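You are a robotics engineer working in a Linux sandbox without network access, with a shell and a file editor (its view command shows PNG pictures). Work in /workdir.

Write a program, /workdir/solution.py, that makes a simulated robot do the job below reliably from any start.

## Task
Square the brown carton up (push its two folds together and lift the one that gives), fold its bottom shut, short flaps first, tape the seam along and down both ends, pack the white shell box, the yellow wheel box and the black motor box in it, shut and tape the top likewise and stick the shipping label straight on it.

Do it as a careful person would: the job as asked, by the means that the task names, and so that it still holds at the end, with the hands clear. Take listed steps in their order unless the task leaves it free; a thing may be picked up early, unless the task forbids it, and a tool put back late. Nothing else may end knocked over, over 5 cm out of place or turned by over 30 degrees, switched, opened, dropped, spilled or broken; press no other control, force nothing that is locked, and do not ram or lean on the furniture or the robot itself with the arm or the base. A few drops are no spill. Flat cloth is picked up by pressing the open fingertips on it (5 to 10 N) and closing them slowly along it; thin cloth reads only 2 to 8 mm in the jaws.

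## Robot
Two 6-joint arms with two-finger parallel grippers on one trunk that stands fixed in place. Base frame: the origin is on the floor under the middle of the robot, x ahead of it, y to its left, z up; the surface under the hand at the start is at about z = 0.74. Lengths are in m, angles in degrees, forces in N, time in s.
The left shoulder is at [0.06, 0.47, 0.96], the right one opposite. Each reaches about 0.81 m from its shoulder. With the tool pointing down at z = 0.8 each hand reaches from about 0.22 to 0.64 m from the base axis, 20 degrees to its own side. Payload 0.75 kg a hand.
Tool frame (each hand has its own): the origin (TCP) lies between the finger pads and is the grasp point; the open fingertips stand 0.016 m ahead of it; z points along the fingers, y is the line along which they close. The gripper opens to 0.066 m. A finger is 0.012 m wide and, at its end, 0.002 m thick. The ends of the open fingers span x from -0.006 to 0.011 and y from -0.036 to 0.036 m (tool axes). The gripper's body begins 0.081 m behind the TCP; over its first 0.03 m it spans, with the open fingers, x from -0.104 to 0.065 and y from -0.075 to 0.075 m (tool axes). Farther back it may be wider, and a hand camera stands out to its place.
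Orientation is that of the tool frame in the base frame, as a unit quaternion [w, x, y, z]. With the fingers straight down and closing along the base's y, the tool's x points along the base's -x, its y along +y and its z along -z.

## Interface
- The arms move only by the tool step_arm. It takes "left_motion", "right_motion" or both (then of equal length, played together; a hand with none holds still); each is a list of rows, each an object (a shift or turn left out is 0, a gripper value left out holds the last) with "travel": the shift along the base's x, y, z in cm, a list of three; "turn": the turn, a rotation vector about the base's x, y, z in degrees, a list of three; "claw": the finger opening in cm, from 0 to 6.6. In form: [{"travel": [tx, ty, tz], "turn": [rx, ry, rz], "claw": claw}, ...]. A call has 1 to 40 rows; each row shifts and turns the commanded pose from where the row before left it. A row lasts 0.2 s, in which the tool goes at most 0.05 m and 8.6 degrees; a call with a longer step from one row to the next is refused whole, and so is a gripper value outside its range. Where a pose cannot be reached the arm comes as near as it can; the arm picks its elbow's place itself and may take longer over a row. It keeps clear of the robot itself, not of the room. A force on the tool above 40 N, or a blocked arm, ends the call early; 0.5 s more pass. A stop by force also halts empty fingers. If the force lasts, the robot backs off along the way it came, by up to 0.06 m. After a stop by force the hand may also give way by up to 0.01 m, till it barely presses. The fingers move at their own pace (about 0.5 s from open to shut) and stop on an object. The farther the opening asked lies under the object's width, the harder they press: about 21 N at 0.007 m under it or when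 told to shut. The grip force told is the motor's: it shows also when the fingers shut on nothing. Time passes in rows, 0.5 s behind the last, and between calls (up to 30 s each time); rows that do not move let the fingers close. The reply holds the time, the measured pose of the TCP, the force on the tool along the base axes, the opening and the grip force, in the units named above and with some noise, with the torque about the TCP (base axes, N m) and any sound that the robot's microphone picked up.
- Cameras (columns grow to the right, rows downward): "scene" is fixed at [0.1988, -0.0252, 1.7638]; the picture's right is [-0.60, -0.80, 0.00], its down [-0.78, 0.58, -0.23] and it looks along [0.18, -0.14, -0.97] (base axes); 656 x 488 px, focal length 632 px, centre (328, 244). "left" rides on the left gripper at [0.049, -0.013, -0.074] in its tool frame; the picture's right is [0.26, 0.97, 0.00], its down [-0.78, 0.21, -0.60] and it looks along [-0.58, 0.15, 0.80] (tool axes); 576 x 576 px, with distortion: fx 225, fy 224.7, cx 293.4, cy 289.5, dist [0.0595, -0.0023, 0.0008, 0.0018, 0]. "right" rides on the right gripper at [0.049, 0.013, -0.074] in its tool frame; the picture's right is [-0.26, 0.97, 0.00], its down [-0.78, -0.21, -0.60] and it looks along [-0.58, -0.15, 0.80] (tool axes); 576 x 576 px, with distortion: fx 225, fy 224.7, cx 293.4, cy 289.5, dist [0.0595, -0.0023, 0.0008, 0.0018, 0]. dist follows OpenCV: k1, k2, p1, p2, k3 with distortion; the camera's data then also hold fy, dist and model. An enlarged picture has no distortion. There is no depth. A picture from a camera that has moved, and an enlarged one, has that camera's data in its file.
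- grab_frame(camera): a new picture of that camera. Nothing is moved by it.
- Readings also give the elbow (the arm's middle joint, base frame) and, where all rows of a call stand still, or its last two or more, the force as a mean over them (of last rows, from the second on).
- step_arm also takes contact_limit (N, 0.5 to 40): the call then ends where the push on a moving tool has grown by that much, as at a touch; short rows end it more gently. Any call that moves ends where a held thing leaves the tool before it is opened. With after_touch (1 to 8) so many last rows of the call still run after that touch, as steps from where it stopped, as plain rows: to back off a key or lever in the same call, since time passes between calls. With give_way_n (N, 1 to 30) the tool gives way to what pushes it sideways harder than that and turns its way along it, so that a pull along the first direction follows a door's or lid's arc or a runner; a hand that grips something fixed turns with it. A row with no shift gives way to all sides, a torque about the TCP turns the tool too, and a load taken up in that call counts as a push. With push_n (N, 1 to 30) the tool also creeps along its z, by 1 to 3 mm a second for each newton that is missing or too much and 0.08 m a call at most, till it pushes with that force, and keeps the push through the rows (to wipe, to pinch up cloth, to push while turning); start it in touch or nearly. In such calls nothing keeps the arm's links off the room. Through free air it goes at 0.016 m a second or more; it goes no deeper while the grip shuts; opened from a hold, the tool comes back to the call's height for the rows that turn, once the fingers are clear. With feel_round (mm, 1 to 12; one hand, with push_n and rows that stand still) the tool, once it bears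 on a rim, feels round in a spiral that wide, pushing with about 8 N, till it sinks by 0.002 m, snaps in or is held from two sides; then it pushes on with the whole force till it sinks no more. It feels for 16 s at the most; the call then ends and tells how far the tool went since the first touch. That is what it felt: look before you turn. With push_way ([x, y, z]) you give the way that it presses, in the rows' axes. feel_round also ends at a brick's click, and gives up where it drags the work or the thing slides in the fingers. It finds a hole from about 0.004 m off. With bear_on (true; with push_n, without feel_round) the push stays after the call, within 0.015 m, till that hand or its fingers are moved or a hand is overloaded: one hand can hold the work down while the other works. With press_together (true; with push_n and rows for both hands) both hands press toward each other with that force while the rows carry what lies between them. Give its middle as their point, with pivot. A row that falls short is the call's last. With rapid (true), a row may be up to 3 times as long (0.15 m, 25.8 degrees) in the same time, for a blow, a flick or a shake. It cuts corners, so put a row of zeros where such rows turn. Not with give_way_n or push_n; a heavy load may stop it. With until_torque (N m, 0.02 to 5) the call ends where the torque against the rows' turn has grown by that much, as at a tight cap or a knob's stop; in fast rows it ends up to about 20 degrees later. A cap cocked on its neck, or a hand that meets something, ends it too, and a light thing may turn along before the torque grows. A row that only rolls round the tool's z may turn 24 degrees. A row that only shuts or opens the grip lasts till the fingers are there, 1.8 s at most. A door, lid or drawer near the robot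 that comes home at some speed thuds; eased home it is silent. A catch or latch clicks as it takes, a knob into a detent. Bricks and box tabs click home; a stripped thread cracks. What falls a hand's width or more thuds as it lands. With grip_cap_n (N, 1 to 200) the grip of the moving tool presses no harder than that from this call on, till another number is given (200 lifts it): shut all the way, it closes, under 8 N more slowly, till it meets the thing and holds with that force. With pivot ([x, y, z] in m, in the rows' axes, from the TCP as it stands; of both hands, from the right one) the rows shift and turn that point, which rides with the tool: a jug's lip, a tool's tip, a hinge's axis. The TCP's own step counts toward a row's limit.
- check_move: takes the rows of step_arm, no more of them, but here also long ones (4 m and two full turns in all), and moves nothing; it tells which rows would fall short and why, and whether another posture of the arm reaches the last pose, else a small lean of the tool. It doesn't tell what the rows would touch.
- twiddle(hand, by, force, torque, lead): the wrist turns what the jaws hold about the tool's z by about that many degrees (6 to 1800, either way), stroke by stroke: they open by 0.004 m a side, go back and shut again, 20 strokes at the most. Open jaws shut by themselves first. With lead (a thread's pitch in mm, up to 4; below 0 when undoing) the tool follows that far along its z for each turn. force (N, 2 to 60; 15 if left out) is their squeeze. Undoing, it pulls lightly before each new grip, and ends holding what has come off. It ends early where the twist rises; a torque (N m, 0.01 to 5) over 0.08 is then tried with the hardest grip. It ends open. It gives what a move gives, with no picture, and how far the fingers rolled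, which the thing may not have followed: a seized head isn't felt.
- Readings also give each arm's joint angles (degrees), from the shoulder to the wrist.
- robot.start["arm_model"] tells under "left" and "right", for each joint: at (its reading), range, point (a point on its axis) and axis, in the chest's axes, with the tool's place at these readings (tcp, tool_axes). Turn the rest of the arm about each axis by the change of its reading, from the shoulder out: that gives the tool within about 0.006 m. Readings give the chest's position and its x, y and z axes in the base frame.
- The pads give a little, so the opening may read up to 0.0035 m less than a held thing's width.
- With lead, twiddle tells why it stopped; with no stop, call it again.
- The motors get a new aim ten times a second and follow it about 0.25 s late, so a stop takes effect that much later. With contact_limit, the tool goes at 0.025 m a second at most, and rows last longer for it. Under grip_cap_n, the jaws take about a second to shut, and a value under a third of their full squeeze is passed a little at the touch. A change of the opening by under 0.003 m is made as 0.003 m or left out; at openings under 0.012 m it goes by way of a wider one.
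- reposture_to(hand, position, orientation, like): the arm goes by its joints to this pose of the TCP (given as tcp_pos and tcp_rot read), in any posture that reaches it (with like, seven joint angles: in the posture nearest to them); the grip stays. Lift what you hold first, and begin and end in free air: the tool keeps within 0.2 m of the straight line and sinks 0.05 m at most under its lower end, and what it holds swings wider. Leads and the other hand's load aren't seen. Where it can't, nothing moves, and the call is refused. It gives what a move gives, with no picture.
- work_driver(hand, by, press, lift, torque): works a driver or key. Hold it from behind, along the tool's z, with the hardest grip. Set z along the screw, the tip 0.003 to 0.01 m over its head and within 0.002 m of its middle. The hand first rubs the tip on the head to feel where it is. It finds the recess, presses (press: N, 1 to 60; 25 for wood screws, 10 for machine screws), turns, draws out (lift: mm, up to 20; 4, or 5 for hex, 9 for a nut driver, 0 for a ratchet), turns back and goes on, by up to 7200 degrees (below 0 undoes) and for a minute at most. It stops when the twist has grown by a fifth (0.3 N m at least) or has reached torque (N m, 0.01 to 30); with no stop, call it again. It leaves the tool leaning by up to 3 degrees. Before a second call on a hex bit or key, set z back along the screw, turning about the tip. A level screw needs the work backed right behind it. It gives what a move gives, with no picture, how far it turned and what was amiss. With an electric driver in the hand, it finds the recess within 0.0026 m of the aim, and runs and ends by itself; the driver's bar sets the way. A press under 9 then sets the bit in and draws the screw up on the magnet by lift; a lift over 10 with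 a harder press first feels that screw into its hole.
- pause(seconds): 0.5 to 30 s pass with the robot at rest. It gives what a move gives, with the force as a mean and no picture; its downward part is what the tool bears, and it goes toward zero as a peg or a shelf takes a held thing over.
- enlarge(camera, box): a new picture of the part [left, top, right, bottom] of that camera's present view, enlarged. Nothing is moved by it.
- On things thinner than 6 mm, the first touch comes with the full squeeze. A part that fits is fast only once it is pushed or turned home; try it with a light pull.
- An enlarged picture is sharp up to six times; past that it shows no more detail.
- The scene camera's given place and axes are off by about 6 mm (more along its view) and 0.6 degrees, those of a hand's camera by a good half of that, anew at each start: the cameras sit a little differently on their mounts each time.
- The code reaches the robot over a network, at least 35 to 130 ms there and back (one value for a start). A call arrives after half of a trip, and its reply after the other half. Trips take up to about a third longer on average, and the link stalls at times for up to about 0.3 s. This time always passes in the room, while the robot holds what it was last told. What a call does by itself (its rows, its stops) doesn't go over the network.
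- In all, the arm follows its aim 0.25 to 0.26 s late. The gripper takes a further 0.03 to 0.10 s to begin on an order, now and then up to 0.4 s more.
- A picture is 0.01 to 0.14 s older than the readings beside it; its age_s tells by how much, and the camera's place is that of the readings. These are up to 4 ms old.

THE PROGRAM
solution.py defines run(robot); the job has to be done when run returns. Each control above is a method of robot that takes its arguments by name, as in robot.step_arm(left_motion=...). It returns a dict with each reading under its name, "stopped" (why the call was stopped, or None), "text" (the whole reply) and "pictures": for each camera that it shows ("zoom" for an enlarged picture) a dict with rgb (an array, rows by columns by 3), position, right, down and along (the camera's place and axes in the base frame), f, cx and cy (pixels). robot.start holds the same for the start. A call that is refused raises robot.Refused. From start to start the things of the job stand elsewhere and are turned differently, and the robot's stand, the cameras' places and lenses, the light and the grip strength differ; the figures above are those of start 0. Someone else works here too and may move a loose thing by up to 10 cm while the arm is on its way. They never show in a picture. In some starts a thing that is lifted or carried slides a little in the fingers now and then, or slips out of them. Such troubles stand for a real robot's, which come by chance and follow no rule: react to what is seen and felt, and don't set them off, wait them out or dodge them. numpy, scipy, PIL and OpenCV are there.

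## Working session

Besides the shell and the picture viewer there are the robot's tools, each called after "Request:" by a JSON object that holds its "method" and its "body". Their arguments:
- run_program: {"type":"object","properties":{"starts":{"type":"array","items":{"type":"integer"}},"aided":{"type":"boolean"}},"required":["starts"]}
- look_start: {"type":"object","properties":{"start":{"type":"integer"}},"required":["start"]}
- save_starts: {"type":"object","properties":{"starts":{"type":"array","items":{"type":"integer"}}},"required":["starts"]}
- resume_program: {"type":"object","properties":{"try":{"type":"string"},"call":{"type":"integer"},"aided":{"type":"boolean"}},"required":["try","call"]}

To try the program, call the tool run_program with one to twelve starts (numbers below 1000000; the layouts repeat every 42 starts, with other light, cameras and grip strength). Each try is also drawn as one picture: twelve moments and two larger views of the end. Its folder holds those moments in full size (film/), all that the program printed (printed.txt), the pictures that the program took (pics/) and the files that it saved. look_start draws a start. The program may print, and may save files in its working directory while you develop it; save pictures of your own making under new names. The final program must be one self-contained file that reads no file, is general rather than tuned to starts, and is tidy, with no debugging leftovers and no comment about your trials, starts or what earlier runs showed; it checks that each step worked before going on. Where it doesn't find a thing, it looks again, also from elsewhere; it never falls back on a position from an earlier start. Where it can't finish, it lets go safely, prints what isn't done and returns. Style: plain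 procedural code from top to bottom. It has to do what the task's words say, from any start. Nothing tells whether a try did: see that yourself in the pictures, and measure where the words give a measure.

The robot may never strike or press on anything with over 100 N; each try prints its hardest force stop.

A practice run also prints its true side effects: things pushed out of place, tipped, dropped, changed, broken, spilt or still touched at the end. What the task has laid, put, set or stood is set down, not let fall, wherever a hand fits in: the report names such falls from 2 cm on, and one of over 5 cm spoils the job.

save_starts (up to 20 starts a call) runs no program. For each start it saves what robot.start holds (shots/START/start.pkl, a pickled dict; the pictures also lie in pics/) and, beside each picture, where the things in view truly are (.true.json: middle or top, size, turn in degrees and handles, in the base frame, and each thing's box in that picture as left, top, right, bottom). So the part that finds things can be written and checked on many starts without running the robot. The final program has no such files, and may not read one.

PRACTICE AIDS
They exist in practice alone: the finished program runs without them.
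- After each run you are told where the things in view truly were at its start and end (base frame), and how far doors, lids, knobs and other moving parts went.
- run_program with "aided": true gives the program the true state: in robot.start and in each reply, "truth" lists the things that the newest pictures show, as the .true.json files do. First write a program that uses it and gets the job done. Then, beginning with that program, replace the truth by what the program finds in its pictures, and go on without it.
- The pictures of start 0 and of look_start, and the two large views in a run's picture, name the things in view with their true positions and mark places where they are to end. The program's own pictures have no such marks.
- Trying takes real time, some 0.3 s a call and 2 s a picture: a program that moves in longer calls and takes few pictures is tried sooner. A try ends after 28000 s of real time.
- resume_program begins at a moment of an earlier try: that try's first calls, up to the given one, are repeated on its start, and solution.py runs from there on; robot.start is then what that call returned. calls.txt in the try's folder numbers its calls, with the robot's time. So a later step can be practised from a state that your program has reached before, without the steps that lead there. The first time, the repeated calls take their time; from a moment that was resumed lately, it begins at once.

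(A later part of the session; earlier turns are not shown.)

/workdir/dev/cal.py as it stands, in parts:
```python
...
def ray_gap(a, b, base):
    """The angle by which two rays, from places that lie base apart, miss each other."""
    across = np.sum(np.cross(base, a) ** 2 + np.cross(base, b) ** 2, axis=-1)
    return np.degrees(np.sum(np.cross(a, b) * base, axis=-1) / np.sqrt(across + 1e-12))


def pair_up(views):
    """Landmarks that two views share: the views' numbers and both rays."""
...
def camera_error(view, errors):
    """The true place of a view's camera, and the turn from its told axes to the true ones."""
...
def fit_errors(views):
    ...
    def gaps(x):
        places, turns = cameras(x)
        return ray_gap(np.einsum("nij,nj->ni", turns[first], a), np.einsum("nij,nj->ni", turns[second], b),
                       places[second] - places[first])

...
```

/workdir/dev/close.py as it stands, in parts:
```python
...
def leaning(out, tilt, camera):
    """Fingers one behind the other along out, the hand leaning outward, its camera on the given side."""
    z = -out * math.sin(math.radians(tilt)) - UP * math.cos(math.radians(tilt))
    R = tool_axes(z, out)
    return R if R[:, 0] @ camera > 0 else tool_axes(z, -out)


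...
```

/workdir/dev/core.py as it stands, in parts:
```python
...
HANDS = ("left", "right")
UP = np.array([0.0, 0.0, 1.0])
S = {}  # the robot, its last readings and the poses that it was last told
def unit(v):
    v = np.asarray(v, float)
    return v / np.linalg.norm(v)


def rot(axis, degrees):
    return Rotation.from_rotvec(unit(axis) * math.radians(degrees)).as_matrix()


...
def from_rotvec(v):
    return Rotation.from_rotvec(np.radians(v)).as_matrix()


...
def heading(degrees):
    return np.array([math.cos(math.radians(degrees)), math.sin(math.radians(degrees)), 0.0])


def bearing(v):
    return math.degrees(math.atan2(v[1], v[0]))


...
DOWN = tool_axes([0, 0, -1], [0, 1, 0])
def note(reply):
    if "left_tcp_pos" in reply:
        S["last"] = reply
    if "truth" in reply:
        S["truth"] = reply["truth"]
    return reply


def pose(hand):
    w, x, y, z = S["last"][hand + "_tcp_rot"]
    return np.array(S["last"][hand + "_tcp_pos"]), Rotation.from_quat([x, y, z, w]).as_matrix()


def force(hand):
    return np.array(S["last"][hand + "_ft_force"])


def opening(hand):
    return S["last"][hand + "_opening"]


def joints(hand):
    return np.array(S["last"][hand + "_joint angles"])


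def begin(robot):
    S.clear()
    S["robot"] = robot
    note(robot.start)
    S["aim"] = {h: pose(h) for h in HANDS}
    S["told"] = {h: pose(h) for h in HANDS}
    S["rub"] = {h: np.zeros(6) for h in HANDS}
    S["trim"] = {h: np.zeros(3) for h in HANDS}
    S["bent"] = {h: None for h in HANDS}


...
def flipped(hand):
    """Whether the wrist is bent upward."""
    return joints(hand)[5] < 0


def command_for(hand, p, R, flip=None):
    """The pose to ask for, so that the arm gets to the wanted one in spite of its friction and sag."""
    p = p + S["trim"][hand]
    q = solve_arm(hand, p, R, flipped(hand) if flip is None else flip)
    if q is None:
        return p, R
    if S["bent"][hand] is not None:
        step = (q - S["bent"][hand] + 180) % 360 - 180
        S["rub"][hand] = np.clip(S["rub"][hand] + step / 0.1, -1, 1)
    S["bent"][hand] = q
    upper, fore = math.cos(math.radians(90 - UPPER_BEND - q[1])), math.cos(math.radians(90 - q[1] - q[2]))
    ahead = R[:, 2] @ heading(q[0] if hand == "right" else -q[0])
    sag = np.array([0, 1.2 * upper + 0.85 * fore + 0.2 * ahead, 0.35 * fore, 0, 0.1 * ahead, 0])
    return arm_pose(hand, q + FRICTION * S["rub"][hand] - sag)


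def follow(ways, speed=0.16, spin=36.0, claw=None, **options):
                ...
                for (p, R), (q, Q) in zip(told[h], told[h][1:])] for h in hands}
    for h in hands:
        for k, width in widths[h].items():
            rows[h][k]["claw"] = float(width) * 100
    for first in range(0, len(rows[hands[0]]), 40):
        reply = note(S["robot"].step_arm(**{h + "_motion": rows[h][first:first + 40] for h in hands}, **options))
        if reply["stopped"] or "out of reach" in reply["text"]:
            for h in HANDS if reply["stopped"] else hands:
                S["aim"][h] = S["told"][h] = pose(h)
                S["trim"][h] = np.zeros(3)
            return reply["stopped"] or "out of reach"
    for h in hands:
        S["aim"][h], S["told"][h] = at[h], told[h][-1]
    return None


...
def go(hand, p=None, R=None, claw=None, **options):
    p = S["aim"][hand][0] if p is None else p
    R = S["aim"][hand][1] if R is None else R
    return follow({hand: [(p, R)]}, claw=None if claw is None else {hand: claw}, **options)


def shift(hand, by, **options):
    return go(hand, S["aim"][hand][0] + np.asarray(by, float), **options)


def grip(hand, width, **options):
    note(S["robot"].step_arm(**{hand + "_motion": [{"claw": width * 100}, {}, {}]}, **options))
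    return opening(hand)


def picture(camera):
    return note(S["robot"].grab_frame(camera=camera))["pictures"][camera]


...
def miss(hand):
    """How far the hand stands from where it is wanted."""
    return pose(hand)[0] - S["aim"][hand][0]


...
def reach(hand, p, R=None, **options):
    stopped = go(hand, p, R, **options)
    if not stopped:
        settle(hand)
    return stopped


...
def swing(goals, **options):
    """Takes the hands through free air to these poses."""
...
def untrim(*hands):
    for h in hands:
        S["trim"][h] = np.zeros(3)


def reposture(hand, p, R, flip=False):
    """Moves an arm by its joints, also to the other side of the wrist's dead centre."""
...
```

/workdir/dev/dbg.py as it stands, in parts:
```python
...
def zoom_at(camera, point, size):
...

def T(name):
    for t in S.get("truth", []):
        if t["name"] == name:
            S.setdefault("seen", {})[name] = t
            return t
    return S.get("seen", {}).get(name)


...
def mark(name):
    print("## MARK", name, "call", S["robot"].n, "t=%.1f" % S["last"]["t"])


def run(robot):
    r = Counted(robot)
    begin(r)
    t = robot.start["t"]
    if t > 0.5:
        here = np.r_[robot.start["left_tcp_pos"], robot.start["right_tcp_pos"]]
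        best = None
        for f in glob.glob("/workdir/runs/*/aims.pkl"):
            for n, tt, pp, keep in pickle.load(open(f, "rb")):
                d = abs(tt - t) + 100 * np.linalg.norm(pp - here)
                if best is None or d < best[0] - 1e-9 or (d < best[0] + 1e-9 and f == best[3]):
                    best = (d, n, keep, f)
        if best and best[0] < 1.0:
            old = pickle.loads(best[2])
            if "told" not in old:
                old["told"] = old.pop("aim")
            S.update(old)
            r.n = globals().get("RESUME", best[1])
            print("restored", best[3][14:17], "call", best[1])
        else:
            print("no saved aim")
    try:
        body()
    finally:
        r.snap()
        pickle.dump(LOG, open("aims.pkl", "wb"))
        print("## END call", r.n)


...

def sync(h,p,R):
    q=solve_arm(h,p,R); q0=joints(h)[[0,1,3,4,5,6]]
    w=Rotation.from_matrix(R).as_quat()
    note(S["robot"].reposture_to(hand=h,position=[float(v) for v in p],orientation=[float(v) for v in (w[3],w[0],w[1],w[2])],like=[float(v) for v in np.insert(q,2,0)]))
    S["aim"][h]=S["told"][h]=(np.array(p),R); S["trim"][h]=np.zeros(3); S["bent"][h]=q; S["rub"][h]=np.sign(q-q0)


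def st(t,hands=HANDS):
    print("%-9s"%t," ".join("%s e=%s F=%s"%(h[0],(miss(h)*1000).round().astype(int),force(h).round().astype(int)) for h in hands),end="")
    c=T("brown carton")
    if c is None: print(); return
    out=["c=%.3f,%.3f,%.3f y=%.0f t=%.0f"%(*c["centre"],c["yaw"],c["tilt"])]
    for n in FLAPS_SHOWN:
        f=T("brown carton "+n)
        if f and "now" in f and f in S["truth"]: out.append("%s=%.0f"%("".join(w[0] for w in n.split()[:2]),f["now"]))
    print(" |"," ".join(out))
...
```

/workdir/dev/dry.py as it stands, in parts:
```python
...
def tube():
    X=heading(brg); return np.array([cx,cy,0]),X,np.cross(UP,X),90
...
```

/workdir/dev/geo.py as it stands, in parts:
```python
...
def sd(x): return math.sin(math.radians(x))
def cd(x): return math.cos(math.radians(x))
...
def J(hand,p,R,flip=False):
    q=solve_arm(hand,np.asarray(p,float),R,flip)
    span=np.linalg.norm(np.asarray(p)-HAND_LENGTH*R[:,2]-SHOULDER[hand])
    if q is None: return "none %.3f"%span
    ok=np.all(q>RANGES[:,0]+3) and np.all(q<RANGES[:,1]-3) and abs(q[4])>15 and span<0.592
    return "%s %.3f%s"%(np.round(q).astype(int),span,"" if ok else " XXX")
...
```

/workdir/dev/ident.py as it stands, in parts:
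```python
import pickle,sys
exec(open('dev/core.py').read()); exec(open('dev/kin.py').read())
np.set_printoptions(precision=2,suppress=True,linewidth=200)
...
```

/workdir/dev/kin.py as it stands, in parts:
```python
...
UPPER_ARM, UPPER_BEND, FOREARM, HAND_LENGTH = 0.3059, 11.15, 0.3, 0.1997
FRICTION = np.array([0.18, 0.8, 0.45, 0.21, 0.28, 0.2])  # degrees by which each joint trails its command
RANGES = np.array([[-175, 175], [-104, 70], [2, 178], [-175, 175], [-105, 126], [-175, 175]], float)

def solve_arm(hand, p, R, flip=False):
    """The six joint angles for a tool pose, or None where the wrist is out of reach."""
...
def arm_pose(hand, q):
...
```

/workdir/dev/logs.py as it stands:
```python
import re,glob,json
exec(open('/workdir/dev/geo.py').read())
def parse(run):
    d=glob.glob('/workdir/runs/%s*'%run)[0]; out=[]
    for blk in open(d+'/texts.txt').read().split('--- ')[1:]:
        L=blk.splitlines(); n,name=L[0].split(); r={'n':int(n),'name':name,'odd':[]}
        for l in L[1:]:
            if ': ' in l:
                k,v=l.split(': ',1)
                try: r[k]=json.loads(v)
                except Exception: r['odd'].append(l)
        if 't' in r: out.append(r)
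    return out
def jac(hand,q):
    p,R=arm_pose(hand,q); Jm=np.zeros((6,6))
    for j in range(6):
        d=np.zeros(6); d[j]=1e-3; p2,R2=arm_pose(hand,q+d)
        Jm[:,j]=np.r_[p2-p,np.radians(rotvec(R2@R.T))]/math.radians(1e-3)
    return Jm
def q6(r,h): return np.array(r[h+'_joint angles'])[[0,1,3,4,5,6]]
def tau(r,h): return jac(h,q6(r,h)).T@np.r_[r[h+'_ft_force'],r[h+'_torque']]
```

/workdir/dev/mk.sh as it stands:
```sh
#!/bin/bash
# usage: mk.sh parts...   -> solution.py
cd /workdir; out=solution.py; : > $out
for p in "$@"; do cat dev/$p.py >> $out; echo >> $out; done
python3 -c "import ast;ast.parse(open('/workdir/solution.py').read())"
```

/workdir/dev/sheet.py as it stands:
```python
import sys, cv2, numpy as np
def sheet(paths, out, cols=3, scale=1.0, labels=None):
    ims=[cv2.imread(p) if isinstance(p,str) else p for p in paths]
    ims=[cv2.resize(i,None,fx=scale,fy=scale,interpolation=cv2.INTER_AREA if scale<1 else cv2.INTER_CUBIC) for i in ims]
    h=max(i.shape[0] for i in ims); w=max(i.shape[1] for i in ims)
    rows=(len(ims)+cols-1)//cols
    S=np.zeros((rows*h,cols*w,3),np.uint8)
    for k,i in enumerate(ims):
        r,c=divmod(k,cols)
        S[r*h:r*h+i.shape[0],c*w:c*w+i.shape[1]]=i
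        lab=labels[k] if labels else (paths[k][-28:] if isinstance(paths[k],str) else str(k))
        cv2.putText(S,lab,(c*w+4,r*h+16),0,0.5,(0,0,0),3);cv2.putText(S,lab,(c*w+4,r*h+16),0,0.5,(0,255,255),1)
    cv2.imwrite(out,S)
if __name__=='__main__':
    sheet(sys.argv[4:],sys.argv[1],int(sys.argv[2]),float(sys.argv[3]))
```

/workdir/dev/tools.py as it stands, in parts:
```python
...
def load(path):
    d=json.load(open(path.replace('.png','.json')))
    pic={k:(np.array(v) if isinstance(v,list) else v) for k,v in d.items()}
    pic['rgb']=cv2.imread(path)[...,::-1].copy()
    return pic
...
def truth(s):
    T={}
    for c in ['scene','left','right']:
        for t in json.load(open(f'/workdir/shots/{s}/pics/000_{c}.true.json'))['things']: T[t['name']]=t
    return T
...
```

View /workdir/dev/out/a.png

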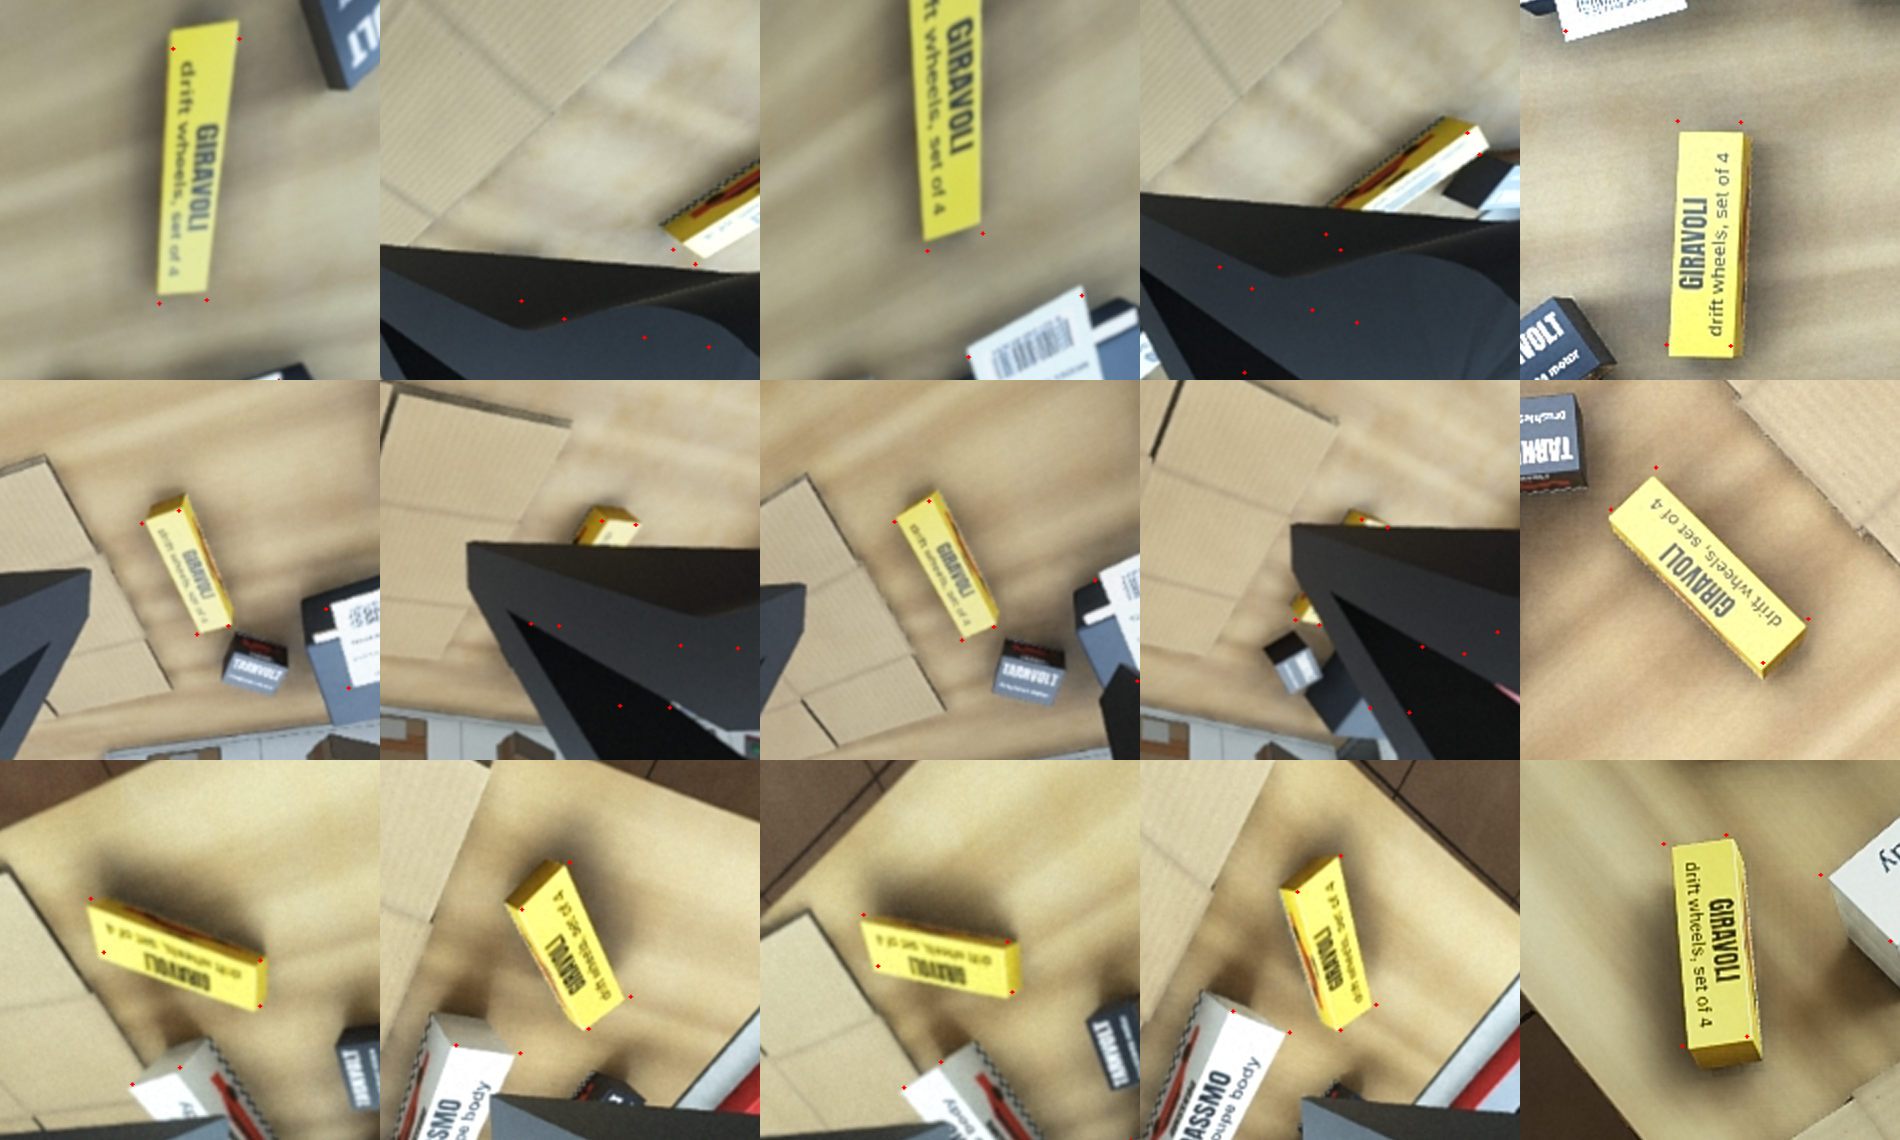

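```bash
cd /workdir; cat > dev/t.py <<'EOF'
__name__="x"; exec(open('/workdir/dev/calt.py').read())
from tools import truth
import sys
names="mx my mz mrx mry mrz j1 j2 j3 j4 j5 j6 f k1 flex2 flex3 flex4 flex5".split()
def gt(h,q):
    upper, fore = math.cos(math.radians(90 - UPPER_BEND - q[1])), math.cos(math.radians(90 - q[1] - q[2]))
    Jm=jac(h,q); p,R=arm_pose(h,q); g=Jm.T@np.r_[0,0,-1,np.cross(-0.1*R[:,2],[0,0,-1])]*10
    return np.array([0.6*upper+0.4*fore,fore,g[3],g[4]])
for s in (31,20,2):
    views,e=pickle.load(open('/workdir/dev/out/cal%d.pkl'%s,'rb')); first,second,a,b=pair_up(views)
    C=[camera_error(v,e) for v in views]; P=np.array([c[0] for c in C]); Q=np.array([c[1] for c in C])
    ok=np.abs(ray_gap(np.einsum('nij,nj->ni',Q[first],a),np.einsum('nij,nj->ni',Q[second],b),P[second]-P[first]))<0.3
    first,second,a,b=first[ok],second[ok],a[ok],b[ok]
    AX=np.array([v['pic']['along'] for v in views]); G=[gt(v['camera'],v['joints']) if v['camera']!='scene' else None for v in views]
    ci=np.array([("left","right","scene").index(v['camera']) for v in views])
    for mode in ((0,0),(1,0),(0,1),(1,1)):
        sp=np.array([0.003]*3+[0.3]*3+[2,1.5,1.5,3,3,3]+[0.02*mode[0],0.01*mode[0]]+[1.0*mode[1]]*4); spread=np.r_[sp,sp,sp,([0.0003]*3+[0.03]*3)*len(views)]
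        def model(x):
            y=x*spread; E=y[:54].reshape(3,18); own=y[54:].reshape(-1,6); C=[]
            for v,g,c in zip(views,G,ci):
                m=E[c,:12].copy()
                if g is not None: m[7:11]+=E[c,14:]*g
                C.append(camera_error(v,{v['camera']:m}))
            P=np.array([c[0] for c in C])+own[:,:3]; Q=from_rotvec(own[:,3:])@np.array([c[1] for c in C])
            def ray(i,r):
                d=np.sum(r*AX[i],1)[:,None]; side=r-d*AX[i]; r2=np.sum(side**2,1)[:,None]/d**2
                r=d*AX[i]+side*(1+E[ci[i],12:13]+E[ci[i],13:14]*r2); r/=np.linalg.norm(r,axis=1)[:,None]
                return np.einsum('nij,nj->ni',Q[i],r)
            return ray(first,a),ray(second,b),P[first],P[second]
        def gaps(x):
            A,B,p,q=model(x); return ray_gap(A,B,q-p)
        x=np.zeros(len(spread))
        for tol in (3,1,.3,.15,.12):
            g=gaps(x); Jm=np.column_stack([(gaps(x+1e-3*d)-g)/1e-3 if sp_>0 else 0*g for d,sp_ in zip(np.eye(len(x)),spread)]); w=1/(1+(g/tol)**2)**2/tol**2
            x-=np.linalg.solve(Jm.T@(Jm*w[:,None])+np.eye(len(x)),Jm.T@(w*g)+x)
        E=(x*spread)[:54].reshape(3,18)*np.r_[[1000]*3,[1]*9,100,100,[1]*4]
        A,B,p,q=model(x); n=np.cross(A,B); s1=np.sum(np.cross(q-p,B)*n,1)/np.sum(n*n,1); X=(p+A*s1[:,None])[(np.linalg.norm(n,axis=1)>0.25)&(s1>0)]
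        c=truth(s)['white shell box']; L=(X-c['centre'])@rot(UP,c['yaw']); hs=np.array(c['size'])/2
        m=(np.abs(L[:,0])<hs[0])&(np.abs(L[:,1])<hs[1])&(np.abs(L[:,2]-hs[2])<0.012)
        if mode==(0,0): X0=X if False else None; m0=m; ref=X[m].mean(0)
        print(s,mode,"mad %.4f"%np.abs(gaps(x)).mean(),"own %.1f"%(x[54:]**2).sum(),"white shift",(X[m].mean(0)-ref)*1000,"dz %.1f"%(1000*np.median(L[m,2]-hs[2])))
        if mode!=(0,1) and mode!=(1,0): print(E[:2]); print(E[2,[0,1,2,3,4,5,12,13]])
EOF
python3 dev/t.py
```

```text
31 (0, 0) mad 0.0507 own 44.9 white shift [0. 0. 0.] dz 0.8
[[ 4.4269  1.878  -5.6141  0.3047  0.3159 -0.0337 -0.7495 -0.4744  0.2515  1.9449  1.2242  0.3507  0.      0.      0.      0.      0.      0.    ]
 [ 1.6805  2.1534 -0.459   0.0047 -0.037  -0.0107  1.4699  0.0584  0.0093 -4.348   1.3898 -0.6564  0.      0.      0.      0.      0.      0.    ]]
[-0.546   0.4094 -5.937  -0.1394  0.073   0.2994  0.      0.    ]
31 (1, 0) mad 0.0506 own 39.6 white shift [ 0.1347 -0.0989  0.1344] dz 0.9
31 (0, 1) mad 0.0503 own 32.4 white shift [ 0.2084 -0.2327 -2.0097] dz -1.2
31 (1, 1) mad 0.0503 own 29.3 white shift [ 0.235  -0.3017 -1.8272] dz -1.1
[[ 4.4187  1.8403 -4.1105  0.2936  0.2783 -0.0268 -0.7394 -0.4573  0.3489  1.9425  1.1599  0.3449  0.0969 -0.0773  0.0366 -0.0554  0.1967  0.1627]
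 [ 1.2172  2.1581  1.1322  0.0422 -0.0747 -0.0179  1.4612  0.1106 -0.2506 -4.3298  1.3717 -0.5982  0.1887  0.0704 -0.0478  0.3292  0.2656  0.074 ]]
[-1.8202 -0.0314 -0.6107 -0.1097  0.0504  0.2723 -0.7823 -0.1843]
20 (0, 0) mad 0.0465 own 22.4 white shift [0. 0. 0.] dz 1.4
[[-3.206  -1.7548  4.0096 -0.2201  0.0877  0.0399 -0.298  -0.3673 -0.0146 -0.13    1.5538 -1.1783  0.      0.      0.      0.      0.      0.    ]
 [-1.0711 -1.6223  0.0566 -0.0259 -0.0277  0.0465  0.3032 -0.2958  0.0508  0.2516 -0.2514  3.1142  0.      0.      0.      0.      0.      0.    ]]
[-0.0876 -2.2497  5.4968 -0.407  -0.5016  0.5679  0.      0.    ]
20 (1, 0) mad 0.0465 own 19.2 white shift [ 0.236  -0.089  -0.2652] dz 1.1
20 (0, 1) mad 0.0464 own 19.3 white shift [-0.1549  0.2017 -0.6069] dz 0.8
20 (1, 1) mad 0.0464 own 16.6 white shift [ 0.1178  0.1297 -0.849 ] dz 0.6
[[-2.8515 -1.9037  4.1937 -0.2325  0.0457  0.0419 -0.3107 -0.3883 -0.0798 -0.1348  1.5464 -1.1937 -0.0603 -0.1051  0.0688  0.0786  0.1385  0.0823]
 [-1.5341 -1.6825  0.4841 -0.0294 -0.0049  0.0455  0.3014 -0.2698 -0.0895  0.2569 -0.2701  3.1369  0.1056  0.0003 -0.0029  0.1612  0.0248  0.0069]]
[ 1.0502 -2.617   1.9032 -0.4147 -0.4758  0.5615  0.3832  0.0177]
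2 (0, 0) mad 0.0514 own 90.7 white shift [0. 0. 0.] dz 0.3
[[ 5.0036  5.3776 -2.8891 -0.1584 -0.1184 -0.0286 -0.0628 -0.0808  0.1595  2.351  -2.3176 -1.36    0.      0.      0.      0.      0.      0.    ]
 [-1.1697  1.0768  1.1579  0.4598  0.1732 -0.0301 -1.8576 -0.279   0.1848  3.7409  0.6089 -0.9031  0.      0.      0.      0.      0.      0.    ]]
[-3.9855 -3.7816  0.096  -0.1875  0.5056 -1.6837  0.      0.    ]
2 (1, 0) mad 0.0507 own 81.8 white shift [-0.2631 -0.0204 -0.0911] dz 0.2
2 (0, 1) mad 0.0511 own 74.9 white shift [-0.3778  0.508  -0.9025] dz -0.7
2 (1, 1) mad 0.0505 own 66.8 white shift [-0.258   0.5176 -0.3552] dz -0.1
[[ 2.944   5.5381 -1.3556 -0.1782 -0.0098 -0.0251 -0.0922 -0.4889 -0.4148  2.3088 -2.5128 -1.2992  0.5752  0.181   0.2656  0.9676 -0.0596  0.1073]
 [-1.56    1.049   2.1491  0.4935  0.1156 -0.0291 -1.79   -0.1741  0.1742  3.7419  0.6292 -0.8934  0.2632  0.0312 -0.1283 -0.0519  0.1048 -0.0242]]
[-3.859  -3.4699  0.1957 -0.1824  0.4918 -1.6271  0.0733 -0.4288]
```

```bash
cd /workdir; cat > dev/t.py <<'EOF'
__name__="x"; exec(open('/workdir/dev/calt.py').read())
from scipy.optimize import least_squares
for s in (31,20):
    views,e=pickle.load(open('/workdir/dev/out/cal%d.pkl'%s,'rb'))
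    log=pickle.load(open('runs/051_start%d/gun.pkl'%s,'rb')); log=[r for r in log[7:] if r['F'][2]<3]
    PR=[arm_pose('right',solve_arm('right',*r['pose'],r['q'][5]<0)+e['right'][6:]) for r in log]
    M=[(np.array(r['gun']['centre'])+r['gun']['handles'][0])/2 for r in log]
    def res(x): return np.array([(m-p-x[3:]/1000)@R*1000-x[:3] for m,(p,R) in zip(M,PR)])
    r=least_squares(lambda x:res(x).ravel(),np.zeros(6)); print(s,r.x,res(r.x).std(0)); print(res(r.x)[:13].T.round(0))
    for v in views[:4]:
        p,R=arm_pose(v['camera'],v['joints']); print(v['camera'],R.T@(v['pic']['position']-p)*1000,R.T@v['pic']['along'])
EOF
python3 dev/t.py
```

```text
31 [ 5.3  -7.73 -4.96  6.44  2.68 -0.43] [0.7  0.52 0.41]
[[ 2.  1. -0. -0.  0.  0.  0.  0.  1.  1.  0.  0.  1.]
 [-1. -1.  2. -1. -0. -0.  1.  1. -0. -0.  0.  0. -0.]
 [ 0. -1. -1. -1. -0. -0. -0. -0. -0. -0.  0. -0.  1.]]
left [ 49.16 -13.72 -72.66] [-0.58  0.15  0.8 ]
right [ 49.01  12.99 -74.21] [-0.58 -0.15  0.8 ]
left [ 48.92 -14.15 -73.81] [-0.58  0.15  0.8 ]
right [ 47.71  12.94 -74.78] [-0.58 -0.15  0.8 ]
20 [ 14.15 -10.19  -4.19   1.1   -1.89  -1.49] [0.47 0.25 1.44]
[[ 1.  1.  1. -0. -0.  0.  1.  0.  0. -0.  0.  0.  0.]
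 [ 0.  0. -0. -0. -0. -0.  0.  0. -0.  0.  0.  0. -0.]
 [ 0. -1. -1. -2. -2. -1. -1.  0.  1.  1.  2.  2.  2.]]
left [ 49.17 -13.21 -73.05] [-0.58  0.15  0.8 ]
right [ 48.24  13.41 -74.08] [-0.58 -0.15  0.8 ]
left [ 49.26 -14.1  -73.53] [-0.58  0.15  0.8 ]
right [ 47.66  13.13 -74.25] [-0.58 -0.15  0.8 ]
```

```bash
cd /workdir; cat > dev/t.py <<'EOF'
exec(open('/workdir/dev/logs.py').read())
import pickle
np.set_printoptions(precision=3, suppress=True, linewidth=200)
rows={h:[] for h in HANDS}
for run in ('040','041','042','043','044','046','047','048','049','050','051_start31','051_start20','052_start31','052_start2/'):
    d=glob.glob('runs/%s*'%run.rstrip('/'))[0] if '/' not in run else 'runs/'+run
    A={n:pickle.loads(k) for n,t,pp,k in pickle.load(open(d+'/aims.pkl','rb'))}; prev=None
    for r in parse(d.split('/')[1]+'/..'[:0]) if '/' not in run else []:
        if r['n'] in A and prev is not None and not any('stopped' in o for o in r['odd']):
            for h in HANDS:
                s=A[r['n']]; q=q6(r,h); qt=solve_arm(h,*s['told'][h],q[4]<0)
                w,x,y,z=r[h+'_tcp_rot']; qr=solve_arm(h,np.array(r[h+'_tcp_pos']),Rotation.from_quat([x,y,z,w]).as_matrix(),q[4]<0)
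                if qt is None or qr is None or abs(q[4])<25: continue
                dq=(qt-qr+180)%360-180
                if np.abs(dq).max()>15: continue
                Jm=jac(h,q); p,R=arm_pose(h,q); F=np.array(r[h+'_ft_force']); Tq=np.array(r[h+'_torque'])
                up,fo=math.cos(math.radians(90-UPPER_BEND-q[1])),math.cos(math.radians(90-q[1]-q[2])); ah=R[:,2]@heading(q[0] if h=='right' else -q[0])
                mv=q-q6(prev,h)
                if np.abs(mv).max()>0.3: rows[h].append((dq,-Jm.T@np.r_[F,Tq],np.where(np.abs(mv)>0.3,np.sign(mv),0),[up,fo,ah],Jm,p,R,F,Tq))
        prev=r
for h in HANDS:
    D=rows[h]; print(h,len(D))
    # true wrench = reported - friction part (friction by direction of motion)
    FR=np.array([.11,.8,.8,.04,.16,.015]); TT=[]; 
    for dq,t,sg,g,Jm,p,R,F,Tq in D:
        Aw=Jm[:3,:3]-np.cross(Jm[3:,:3].T,HAND_LENGTH*R[:,2]).T; B=Jm[3:,3:]
        F2=F+np.linalg.solve(Aw.T,FR[:3]*sg[:3]); T2=Tq+np.linalg.solve(B.T,FR[3:]*sg[3:]); TT.append(-Jm.T@np.r_[F2,T2])
    TT=np.array(TT); dq=np.array([d[0] for d in D]); sg=np.array([d[2] for d in D]); G=np.array([d[3] for d in D]); m=np.all(sg[:,:3]!=0,1)
    for j in range(6):
        k=m&(sg[:,j]!=0); M=np.column_stack([TT[k,j],sg[k,j],np.ones(k.sum())]+([G[k]] if j in(1,2,4) else [])); c=np.linalg.lstsq(M,dq[k,j],rcond=None)[0]
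        print("  ",j,k.sum(),c,"res %.2f"%(M@c-dq[k,j]).std(),"tau sd %.2f"%TT[k,j].std())
EOF
python3 dev/t.py
```

```text
left 70
   0 32 [0.286 0.185 0.056] res 0.29 tau sd 1.70
   1 32 [ 0.21   0.87   5.232 -1.268 -5.003 -0.648] res 0.87 tau sd 2.77
   2 32 [ 0.166  0.262 -3.476 -1.245  3.803 -0.115] res 0.35 tau sd 2.10
   3 31 [0.281 0.288 0.098] res 0.81 tau sd 0.21
   4 32 [ 0.089 -0.017  4.571  1.379 -4.84  -1.167] res 0.52 tau sd 1.24
   5 30 [ 2.641  0.472 -0.349] res 1.13 tau sd 0.15
right 225
   0 148 [0.238 0.242 0.143] res 0.62 tau sd 0.95
   1 148 [ 0.3    0.995  4.18  -1.949 -4.407 -0.649] res 0.71 tau sd 2.05
   2 148 [ 0.107  0.432 -0.626 -1.196  1.318 -0.149] res 0.83 tau sd 1.45
   3 124 [0.385 0.238 0.66 ] res 1.50 tau sd 0.44
   4 139 [ 0.068  0.403 -4.255  1.528  3.344  0.357] res 0.88 tau sd 0.77
   5 144 [ 3.998  0.371 -0.303] res 1.11 tau sd 0.27
```

```bash
cd /workdir; cat > dev/t.py <<'EOF'
exec(open('/workdir/dev/logs.py').read())
import pickle
np.set_printoptions(precision=1, suppress=True, linewidth=200)
log=pickle.load(open('runs/051_start31/gun.pkl','rb'))
for r in log[:24]:
    fl=r['q'][5]<0; q=solve_arm('right',*r['pose'],fl); qa=solve_arm('right',*r['aim'],fl); qt=solve_arm('right',*r['told'],fl)
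    p,R=r['pose']; c=np.array(r['gun']['centre']); h=np.array(r['gun']['handles'][0]); com=h+(c-h)*1.2
    tau=jac('right',q).T@np.r_[0,0,4.5,np.cross(com-p,[0,0,4.5])]
    print("%-7s"%r['tag'],"aim-read",qa-q,"told-read",qt-q,"tau",np.round(tau,2).tolist(),"e",((p-r['aim'][0])*1000).round())
EOF
python3 dev/t.py
```

```text
down    aim-read [-0.6  0.3  0.4  3.  -1.2 -2.8] told-read [-1.2  2.3  0.6  2.8 -3.6 -3.4] tau [0.0, -1.6, -0.94, 0.03, -0.29, 0.01] e [ 1. -2.  2.]
grip    aim-read [-0.5  0.1  0.4  3.1 -1.  -2.8] told-read [-1.   2.1  0.6  2.9 -3.4 -3.4] tau [-0.0, -1.57, -0.91, 0.07, -0.27, 0.01] e [ 1. -3.  2.]
lift    aim-read [-0.6 -1.1  0.6  2.7 -1.2 -2.8] told-read [-1.2 -0.8  0.3  2.5 -3.1 -3.4] tau [0.0, -1.57, -1.0, 0.08, -0.25, 0.0] e [-2. -3. -4.]
lift    aim-read [-0.6 -1.1  0.3  2.2 -0.4 -1.9] told-read [-1.2 -1.2  0.3  2.  -2.5 -2.5] tau [-0.0, -1.58, -1.27, 0.09, -0.26, 0.01] e [-1. -3. -4.]
lift    aim-read [-0.5 -1.2  0.9  1.8 -1.  -1. ] told-read [-1.  -2.   1.5  1.6 -2.9 -1.6] tau [0.0, -1.59, -1.53, 0.1, -0.26, 0.01] e [ 2. -3. -2.]
carry   aim-read [-0.7 -1.4  0.5  1.7 -0.3 -0.9] told-read [-1.3 -1.8  1.6  1.5 -2.2 -1.4] tau [0.0, -1.64, -1.6, 0.12, -0.25, 0.0] e [ 3. -2. -5.]
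carry   aim-read [-0.2  0.6 -0.5  1.1  0.8 -0.4] told-read [-0.4  0.2  0.9  0.9 -1.  -0.9] tau [-0.0, -1.57, -1.28, 0.28, 0.07, 0.0] e [ 0. -2.  1.]
carry   aim-read [ 0.5  0.7 -0.8 -0.7  1.3  0.3] told-read [ 0.4 -0.1  1.  -0.9 -0.7 -0.2] tau [0.0, -1.53, -1.02, -0.03, 0.3, 0.0] e [ 1. -1.  1.]
pre     aim-read [ 0.5 -0.2  0.7 -4.8 -1.1  4.5] told-read [ 0.8 -2.4  0.8 -5.2 -1.5  5. ] tau [0.0, -2.0, -1.85, -0.05, -0.58, -0.06] e [1. 1. 0.]
crossed aim-read [ 0.  -0.2  0.6 -0.2 -0.7 -0.3] told-read [ 0.1 -0.5 -0.2 -0.1 -1.1 -0.5] tau [-0.0, -2.35, -2.2, -0.02, -0.93, -0.02] e [ 2. -0.  0.]
path    aim-read [ 0.   0.2 -1.2  0.1 -0.1  1.7] told-read [-0.2 -0.6 -1.9  0.3 -0.4  1.9] tau [-0.0, -2.43, -1.37, 0.68, -0.73, 0.26] e [-4. -0. -5.]
path    aim-read [ 0.1 -1.1 -0.7  0.5  0.1  0.9] told-read [ 0.2 -3.5 -0.6  0.3  0.3  1.1] tau [0.0, -2.42, -1.48, 0.71, -0.67, 0.23] e [ -2.   0. -16.]
path    aim-read [ 0.3 -0.8 -0.5  0.9  0.1 -0.2] told-read [ 0.5 -3.  -0.3  1.1  0.3 -0.4] tau [-0.0, -2.38, -1.81, 0.62, -0.6, 0.06] e [  0.  -1. -12.]
path    aim-read [ 0.4 -1.2  0.2  1.5  0.1 -1.4] told-read [ 0.6 -3.1  0.3  1.7  0.3 -1.6] tau [-0.0, -2.33, -2.01, 0.41, -0.67, -0.05] e [  3.   0. -11.]
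path    aim-read [ 0.3 -1.  -0.2  0.9 -0.3 -1.2] told-read [ 0.5 -2.8 -0.   1.1 -0.1 -1.4] tau [0.0, -2.27, -2.11, 0.18, -0.83, -0.09] e [  3.  -0. -11.]
path    aim-read [ 0.1 -0.  -0.9  0.3 -0.7 -0.7] told-read [ 0.3 -1.8 -0.7  0.5 -0.5 -0.9] tau [0.0, -2.21, -2.13, 0.0, -0.94, -0.1] e [-1. -2. -9.]
path    aim-read [ 0.2  0.3 -0.9  0.4 -0.6 -1.3] told-read [ 0.4  0.1 -1.7  0.6 -1.  -1.5] tau [-0.0, -2.19, -2.08, -0.28, -0.88, -0.1] e [-1. -3. -7.]
path    aim-read [ 0.2  0.2 -0.8  0.1 -0.5 -1.9] told-read [ 0.4 -0.3 -1.5  0.3 -0.8 -2.1] tau [0.0, -2.19, -1.76, -0.55, -0.79, -0.2] e [ 1. -3. -5.]
path    aim-read [ 0.1  0.6 -0.9 -0.3 -0.6 -1.5] told-read [ 0.2 -0.  -1.6 -0.4 -1.  -1.7] tau [-0.0, -2.21, -1.4, -0.45, -0.87, -0.22] e [ 0. -4. -2.]
path    aim-read [-0.2 -0.8 -0.5 -0.7 -0.  -0.7] told-read [-0.4 -2.7 -0.3 -0.9  0.2 -0.5] tau [0.0, -2.19, -1.72, -0.42, -0.87, -0.16] e [ -0.  -1. -10.]
back    aim-read [-0.6 -1.  -0.7 -0.9  0.8 -0. ] told-read [-0.7 -2.8 -1.5 -1.1  1.   0.2] tau [-0.0, -2.2, -2.13, -0.31, -0.83, -0.11] e [ -1.   2. -12.]
back    aim-read [ 0.2  0.1 -0.7  0.8 -0.2 -1.1] told-read [ 0.  -0.1 -1.5  0.5 -0.6 -0.9] tau [-0.0, -2.26, -2.19, 0.18, -0.77, -0.11] e [-1. -2. -6.]
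back    aim-read [-0.   0.2 -0.5  1.  -0.4 -0.1] told-read [-0.2 -0.4 -1.3  0.8 -0.7  0.1] tau [0.0, -2.4, -1.9, 0.64, -0.51, 0.05] e [-2.  0. -5.]
path    aim-read [ 0.   0.3  0.4  1.  -0.6 -0. ] told-read [-0.2 -0.8 -0.3  1.2 -1.   0.2] tau [-0.0, -2.58, -1.35, 0.74, -0.68, 0.25] e [1. 0. 1.]
```

```bash
cd /workdir; cp -r dev dev_old1; python3 - <<'EOF'
s=open('dev/core.py').read()
s=s.replace('''def pose(hand):
    w, x, y, z = S["last"][hand + "_tcp_rot"]
    return np.array(S["last"][hand + "_tcp_pos"]), Rotation.from_quat([x, y, z, w]).as_matrix()
''','''def read_pose(hand):
    w, x, y, z = S["last"][hand + "_tcp_rot"]
    return np.array(S["last"][hand + "_tcp_pos"]), Rotation.from_quat([x, y, z, w]).as_matrix()


def pose(hand):
    """The true pose of a tool: the reading, corrected for the errors of the joints' zeros."""
    (p, R), (q, Q) = arm_pose(hand, joints(hand)), arm_pose(hand, joints(hand) + S["errors"][hand][6:])
    position, axes = read_pose(hand)
    return q + Q @ R.T @ (position - p), Q @ R.T @ axes
''')
s=s.replace('''    return np.array(S["last"][hand + "_joint angles"])''','''    return np.delete(S["last"][hand + "_joint angles"], 2)''')
s=s.replace('''    S["aim"] = {h: pose(h) for h in HANDS}
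    S["told"] = {h: pose(h) for h in HANDS}
''','''    S["errors"] = {"left": np.zeros(12), "right": np.zeros(12), "scene": np.zeros(6)}
    S["aim"] = {h: pose(h) for h in HANDS}
    S["told"] = {h: read_pose(h) for h in HANDS}
''')
s=s.replace("joints(hand)[5] < 0","joints(hand)[4] < 0")
s=s.replace('''    return arm_pose(hand, q + FRICTION * S["rub"][hand] - sag)''','''    return arm_pose(hand, q - S["errors"][hand][6:] + FRICTION * S["rub"][hand] - sag)''')
s=s.replace('''                S["aim"][h] = S["told"][h] = pose(h)
''','''                S["aim"][h], S["told"][h] = pose(h), read_pose(h)
''')
s=s.replace('''def picture(camera):
    return note(S["robot"].grab_frame(camera=camera))["pictures"][camera]
''','''def raw_view(camera, box=None):
    """A new picture, or an enlarged part of one, with the camera's place as it is told."""
    if box is None:
        pic = note(S["robot"].grab_frame(camera=camera))["pictures"][camera]
    else:
        pic = note(S["robot"].enlarge(camera=camera, box=[int(v) for v in box]))["pictures"]["zoom"]
    pic = {key: np.array(value) if isinstance(value, list) else value for key, value in pic.items()}
    return {"camera": camera, "pic": pic, "joints": None if camera == "scene" else joints(camera)}


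def corrected(view):
    position, turn = camera_error(view, S["errors"])
    return {**view["pic"], "position": position, **{k: turn @ view["pic"][k] for k in ("right", "down", "along")}}


def picture(camera, box=None):
    return corrected(raw_view(camera, box))
''')
open('dev/core.py','w').write(s)
s=open('dev/kin.py').read()
s=s.replace("RANGES =","YIELD = np.array([0.25, 0.22, 0.3, 1.3, 0.55, 5.5])  # degrees by which each joint gives per N m\nRANGES =")
s+='''

def exerting(hand, p, R, *loads):
    """The pose to aim at, so that the soft arm stands at this one while it exerts forces at points (tool axes)."""
    q = solve_arm(hand, p, R, flipped(hand))
    if q is None:
        return p, R
    torques = np.zeros(6)
    for joint, step in enumerate(np.eye(6) * 0.01):
        moved, turned = arm_pose(hand, q + step)
        torques[joint] = sum(push @ (moved - p + (turned - R) @ point) for push, point in loads) / math.radians(0.01)
    return arm_pose(hand, q + YIELD * torques)
'''
open('dev/kin.py','w').write(s)
s=open('dev/dbg.py').read()
s=s.replace('''            S.update(old)
''','''            S.update(old)
            if "errors" not in old:
                S["errors"]=pickle.load(open("/workdir/dev/out/cal31.pkl","rb"))[1]
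                for h in HANDS:
                    q=solve_arm(h,*S["aim"][h],flipped(h)); S["aim"][h]=arm_pose(h,q+S["errors"][h][6:])
                    if S["bent"][h] is not None: S["bent"][h]=S["bent"][h]+S["errors"][h][6:]
''')
s=s.replace('''    if "truth" in reply''','''    if "truth" in reply''')
s=s.replace('''def T(name):
    for t in S.get("truth", []):
        if t["name"] == name:
''','''SHIFT=np.array([-0.005,0,0])
def T(name):
    for t in S.get("truth", []):
        if t["name"] == name:
            t=dict(t)
            for k in ("centre","handles","pivot"):
                if k in t: t[k]=np.array(t[k])+SHIFT
''')
s=s.replace('''if f and "now" in f and f in S["truth"]:''','''if f and "now" in f and any(t["name"]==f["name"] for t in S["truth"]):''')
i=s.index("def sync("); j=s.index("def st(")
s=s[:i]+s[j:]
open('dev/dbg.py','w').write(s)
EOF
grep -n "joints(" dev/*.py | grep -v "^dev/\(ident\|t\|calt\)" | cut -c1-150; sed -i 's/    S\["dbg"\] = .*//' dev/cal.py
```

```text
dev/core.py:66:    (p, R), (q, Q) = arm_pose(hand, joints(hand)), arm_pose(hand, joints(hand) + S["errors"][hand][6:])
dev/core.py:79:def joints(hand):
dev/core.py:101:    return joints(hand)[4] < 0
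dev/core.py:181:    return {"camera": camera, "pic": pic, "joints": None if camera == "scene" else joints(camera)}
dev/x.py:6:        for h in HANDS: log.append(dict(hand=h,pic=picture(h),pose=pose(h),q=joints(h),truth=S["truth"]))
```

```bash
cd /workdir; cat > dev/t.py <<'EOF'
exec(open('/workdir/dev/geo.py').read())
def gunpose(rim,X,x,h,phi,piv):
    Y=np.cross(UP,X); u=-(sd(phi)*X+cd(phi)*UP); v=np.cross(-Y,u); z=cd(piv)*Y+sd(piv)*u; xx=cd(piv)*u-sd(piv)*Y
    return rim+x*X+h*UP-0.196*u+0.033*v+0.016*Y,np.column_stack([xx,np.cross(z,xx),z])
path=[(0.135,-0.045,55),(0.124,0,45),(0.08,0.013,0),(-0.03,.013,-10),(-0.11,0.013,-15),(-0.122,-0.05,-65),(-0.122,-0.05,-35)]
for c,b in (((0.39,-0.11),-37),((0.39,-0.11),-48),((0.34,-0.14),-40),((0.42,-0.12),-48)):
  for z in (0.917,0.841):
    print(c,b,z," | ".join(J("right",*gunpose(np.array([*c,z]),heading(b),x,h,phi,45)).replace("  "," ") for x,h,phi in path))
EOF
python3 dev/t.py
cat > dev/gundbg.py <<'EOF'
def gun_lying():
    t=T("red tape gun"); return np.array(t["handles"][0]),heading(t["yaw"])
def gun_truth():
    """roller centre and axes u, v, w from the truth (assumes v along the closing direction)"""
    t=T("red tape gun"); p,R=pose("right")
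    c=np.array(t["centre"]); h=np.array(t["handles"][0])
    d=unit(c-h); w=unit(np.cross(d,-R[:,1]))
    u=rot(w,-10.7)@d; v=np.cross(w,u)
    return h+0.2354*u-0.033*v, np.column_stack([u,v,w])
def gun_fix():
    r,G=gun_truth(); p,R=pose("right"); S["gun"]=(R.T@(r-p),R.T@G,R.T@(T("red tape gun")["handles"][0]+0.115*G[:,0]+0.015*G[:,1]-p))
def gs(tag):
    t=T("red tape gun"); p,R=pose("right"); r,G=gun_truth(); u=R.T@G[:,0]
    print("%-9s"%tag,"roller",r,"h@tool",(R.T@(np.array(t["handles"][0])-p)*1000).round().astype(int),"pry %.1f piv %.1f"%(math.degrees(math.asin(u[1])),math.degrees(math.asin(u[2]))),
      "e",(miss("right")*1000).round().astype(int),"F",force("right").round().astype(int),"o=%.4f"%opening("right"),"%.0f"%S["last"]["right_gripper_force"],joints("right").round().astype(int))
def gunpose(rim,X,x,h,phi,push=(0,0),y=0.0):
    Y=np.cross(UP,X); u=-(sd(phi)*X+cd(phi)*UP); r,G,com=S["gun"]
    R=np.column_stack([u,np.cross(-Y,u),-Y])@G.T
    return exerting("right",rim+x*X+h*UP+y*Y-R@r,R,(4.5*UP,com),(push[0]*X+push[1]*UP,r))
def gl(tag):
    t=T("red tape gun"); p,R=pose("right"); r,G=gun_truth(); u=R.T@G[:,0]
    m,X,Y,th=tube(); L=np.column_stack([X,Y,UP]); d=(r-m-S.get("rimz",0.917)*UP)@L; est=(p+R@S["gun"][0]-m-S.get("rimz",0.917)*UP)@L
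    print("%-8s"%tag,"roll",(d*1000).round().astype(int),"est",(est*1000).round().astype(int),"phi %.0f"%math.degrees(math.atan2(-G[:,0]@X,-G[:,0]@UP)),"pry %.1f piv %.1f"%(math.degrees(math.asin(u[1])),math.degrees(math.asin(u[2]))),
      "F",(force("right")@L).round().astype(int),"Ty %.2f"%(Y@S["last"]["right_torque"]),"o=%.1f"%(1000*opening("right")),"m=%.3f,%.3f %.0f"%(m[0],m[1],bearing(X)))
EOF
cat > dev/x.py <<'EOF'
RESUME=146
def body():
    swing({"right":(np.array([0.3,-0.5,1.1]),DOWN)}); reposture("right",*S["aim"]["right"])
    picture("scene")
    h,u=gun_lying(); g=h+0.048*u; g[2]=0.763
    RG=rot(UP,10)@leaning(np.cross(UP,u),0,u)
    swing({"right":(g+0.2*UP,RG,0.05)}); reach("right",g+0.06*UP); go("right",g,speed=0.08); grip("right",0.0); gs("grip"); mark("gripped")
    grip("right",0.0,grip_cap_n=12); gs("light")
    u=pose("right")[1][:,0]*[1,1,0]
    for a in (15,30,42,50,60): go("right",g+0.195*(sd(a)*UP+(1-cd(a))*u),speed=0.08); gs("up %d"%a)
    shift("right",0.05*UP); gs("free"); picture("right")
    grip("right",0.0,grip_cap_n=200); gs("firm"); mark("hanging"); gun_fix()
    picture("scene"); m,X,Y,th=tube(); rim=m+0.917*UP
    swing({"right":(np.array([0.45,-0.42,1.08]),rot(UP,180)@RG)}); gs("yawed")
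    swing({"right":gunpose(rim,X,0.19,0.0,30,y=-0.05)}); gl("near"); gun_fix()
    untrim("right"); go("right",*gunpose(rim,X,0.145,-0.045,55)); gl("ready"); mark("ready")
    zoom_at("scene",rim+0.14*X,0.4); picture("right"); picture("left")
EOF
dev/mk.sh core kin close cal dbg gundbg x
```

```text
(0.39, -0.11) -37 0.917 [ 0 66 22 66 93 -25] 0.603 XXX | [ 3 48 38 60 88 -30] 0.589 | [ 29  7 80 21 53 -31] 0.500 | [ 54  0 88 -11 47  2] 0.474 | [ 71  4 84 -29 54 21] 0.487 | [ 98 40 73 -75 81 39] 0.521 | [ 87 17 87 -57 61 41] 0.479
(0.39, -0.11) -37 0.841 [ 0 70 29 66 88 -35] 0.598 XXX | [ 3 50 50 61 81 -42] 0.572 | [ 29  8 93 27 40 -39] 0.457 | [ 54  2 101 -15 33  7] 0.429 | [ 71  5 97 -36 42 32] 0.443 | [ 98 47 75 -76 79 48] 0.515 | [ 87 21 95 -64 55 54] 0.452
(0.39, -0.11) -48 0.917 [ -5 42 68 69 78 -44] 0.532 | [ -1 30 71 62 75 -39] 0.524 | [ 32  2 87 10 48 -14] 0.479 | [ 58  3 85 -23 52 20] 0.485 | [ 72 12 74 -36 62 32] 0.518 | [ 94 58 37 -72 92 25] 0.590 | [ 85 28 68 -55 72 41] 0.532
(0.39, -0.11) -48 0.841 [ -5 49 70 71 75 -53] 0.527 | [ -1 35 78 65 69 -51] 0.504 | [ 32  3 100 13 34 -19] 0.434 | [ 58  4 98 -30 39 29] 0.441 | [ 72 13 87 -41 51 43] 0.477 | [ 94 64 41 -72 89 34] 0.585 | [ 85 32 77 -59 65 52] 0.508
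(0.34, -0.14) -40 0.917 [ -5 43 67 66 86 -46] 0.536 | [ -2 30 71 61 82 -44] 0.524 | [ 29 -6 95 19 49 -28] 0.450 | [ 60 -9 98 -19 48 13] 0.438 | [ 78 -2 92 -36 58 32] 0.462 | [103 39 73 -72 88 41] 0.520 | [ 93 14 91 -57 68 48] 0.466
(0.34, -0.14) -40 0.841 [ -5 50 69 67 82 -54] 0.531 | [ -2 35 78 63 76 -54] 0.504 | [ 29 -4 108 25 36 -36] 0.402 | [ 60 -7 111 -25 34 21] 0.389 | [ 78  0 104 -43 47 44] 0.416 | [103 47 75 -72 85 50] 0.514 | [ 93 19 98 -63 61 60] 0.439
(0.42, -0.12) -48 0.917 [ -6 49 55 67 82 -38] 0.563 | [ -2 37 59 61 78 -35] 0.553 | [ 28  6 82 13 49 -19] 0.495 | [ 53  5 83 -20 50 14] 0.492 | [ 68 12 74 -33 60 28] 0.518 | [ 91 54 45 -73 88 28] 0.579 | [ 81 27 70 -55 69 39] 0.527
(0.42, -0.12) -48 0.841 [ -6 56 57 69 78 -47] 0.557 | [ -2 41 67 63 72 -46] 0.534 | [ 28  7 95 17 36 -24] 0.452 | [ 53  6 96 -25 37 22] 0.449 | [ 68 13 87 -39 48 38] 0.477 | [ 91 60 49 -73 86 36] 0.574 | [ 81 31 79 -60 62 51] 0.502
```

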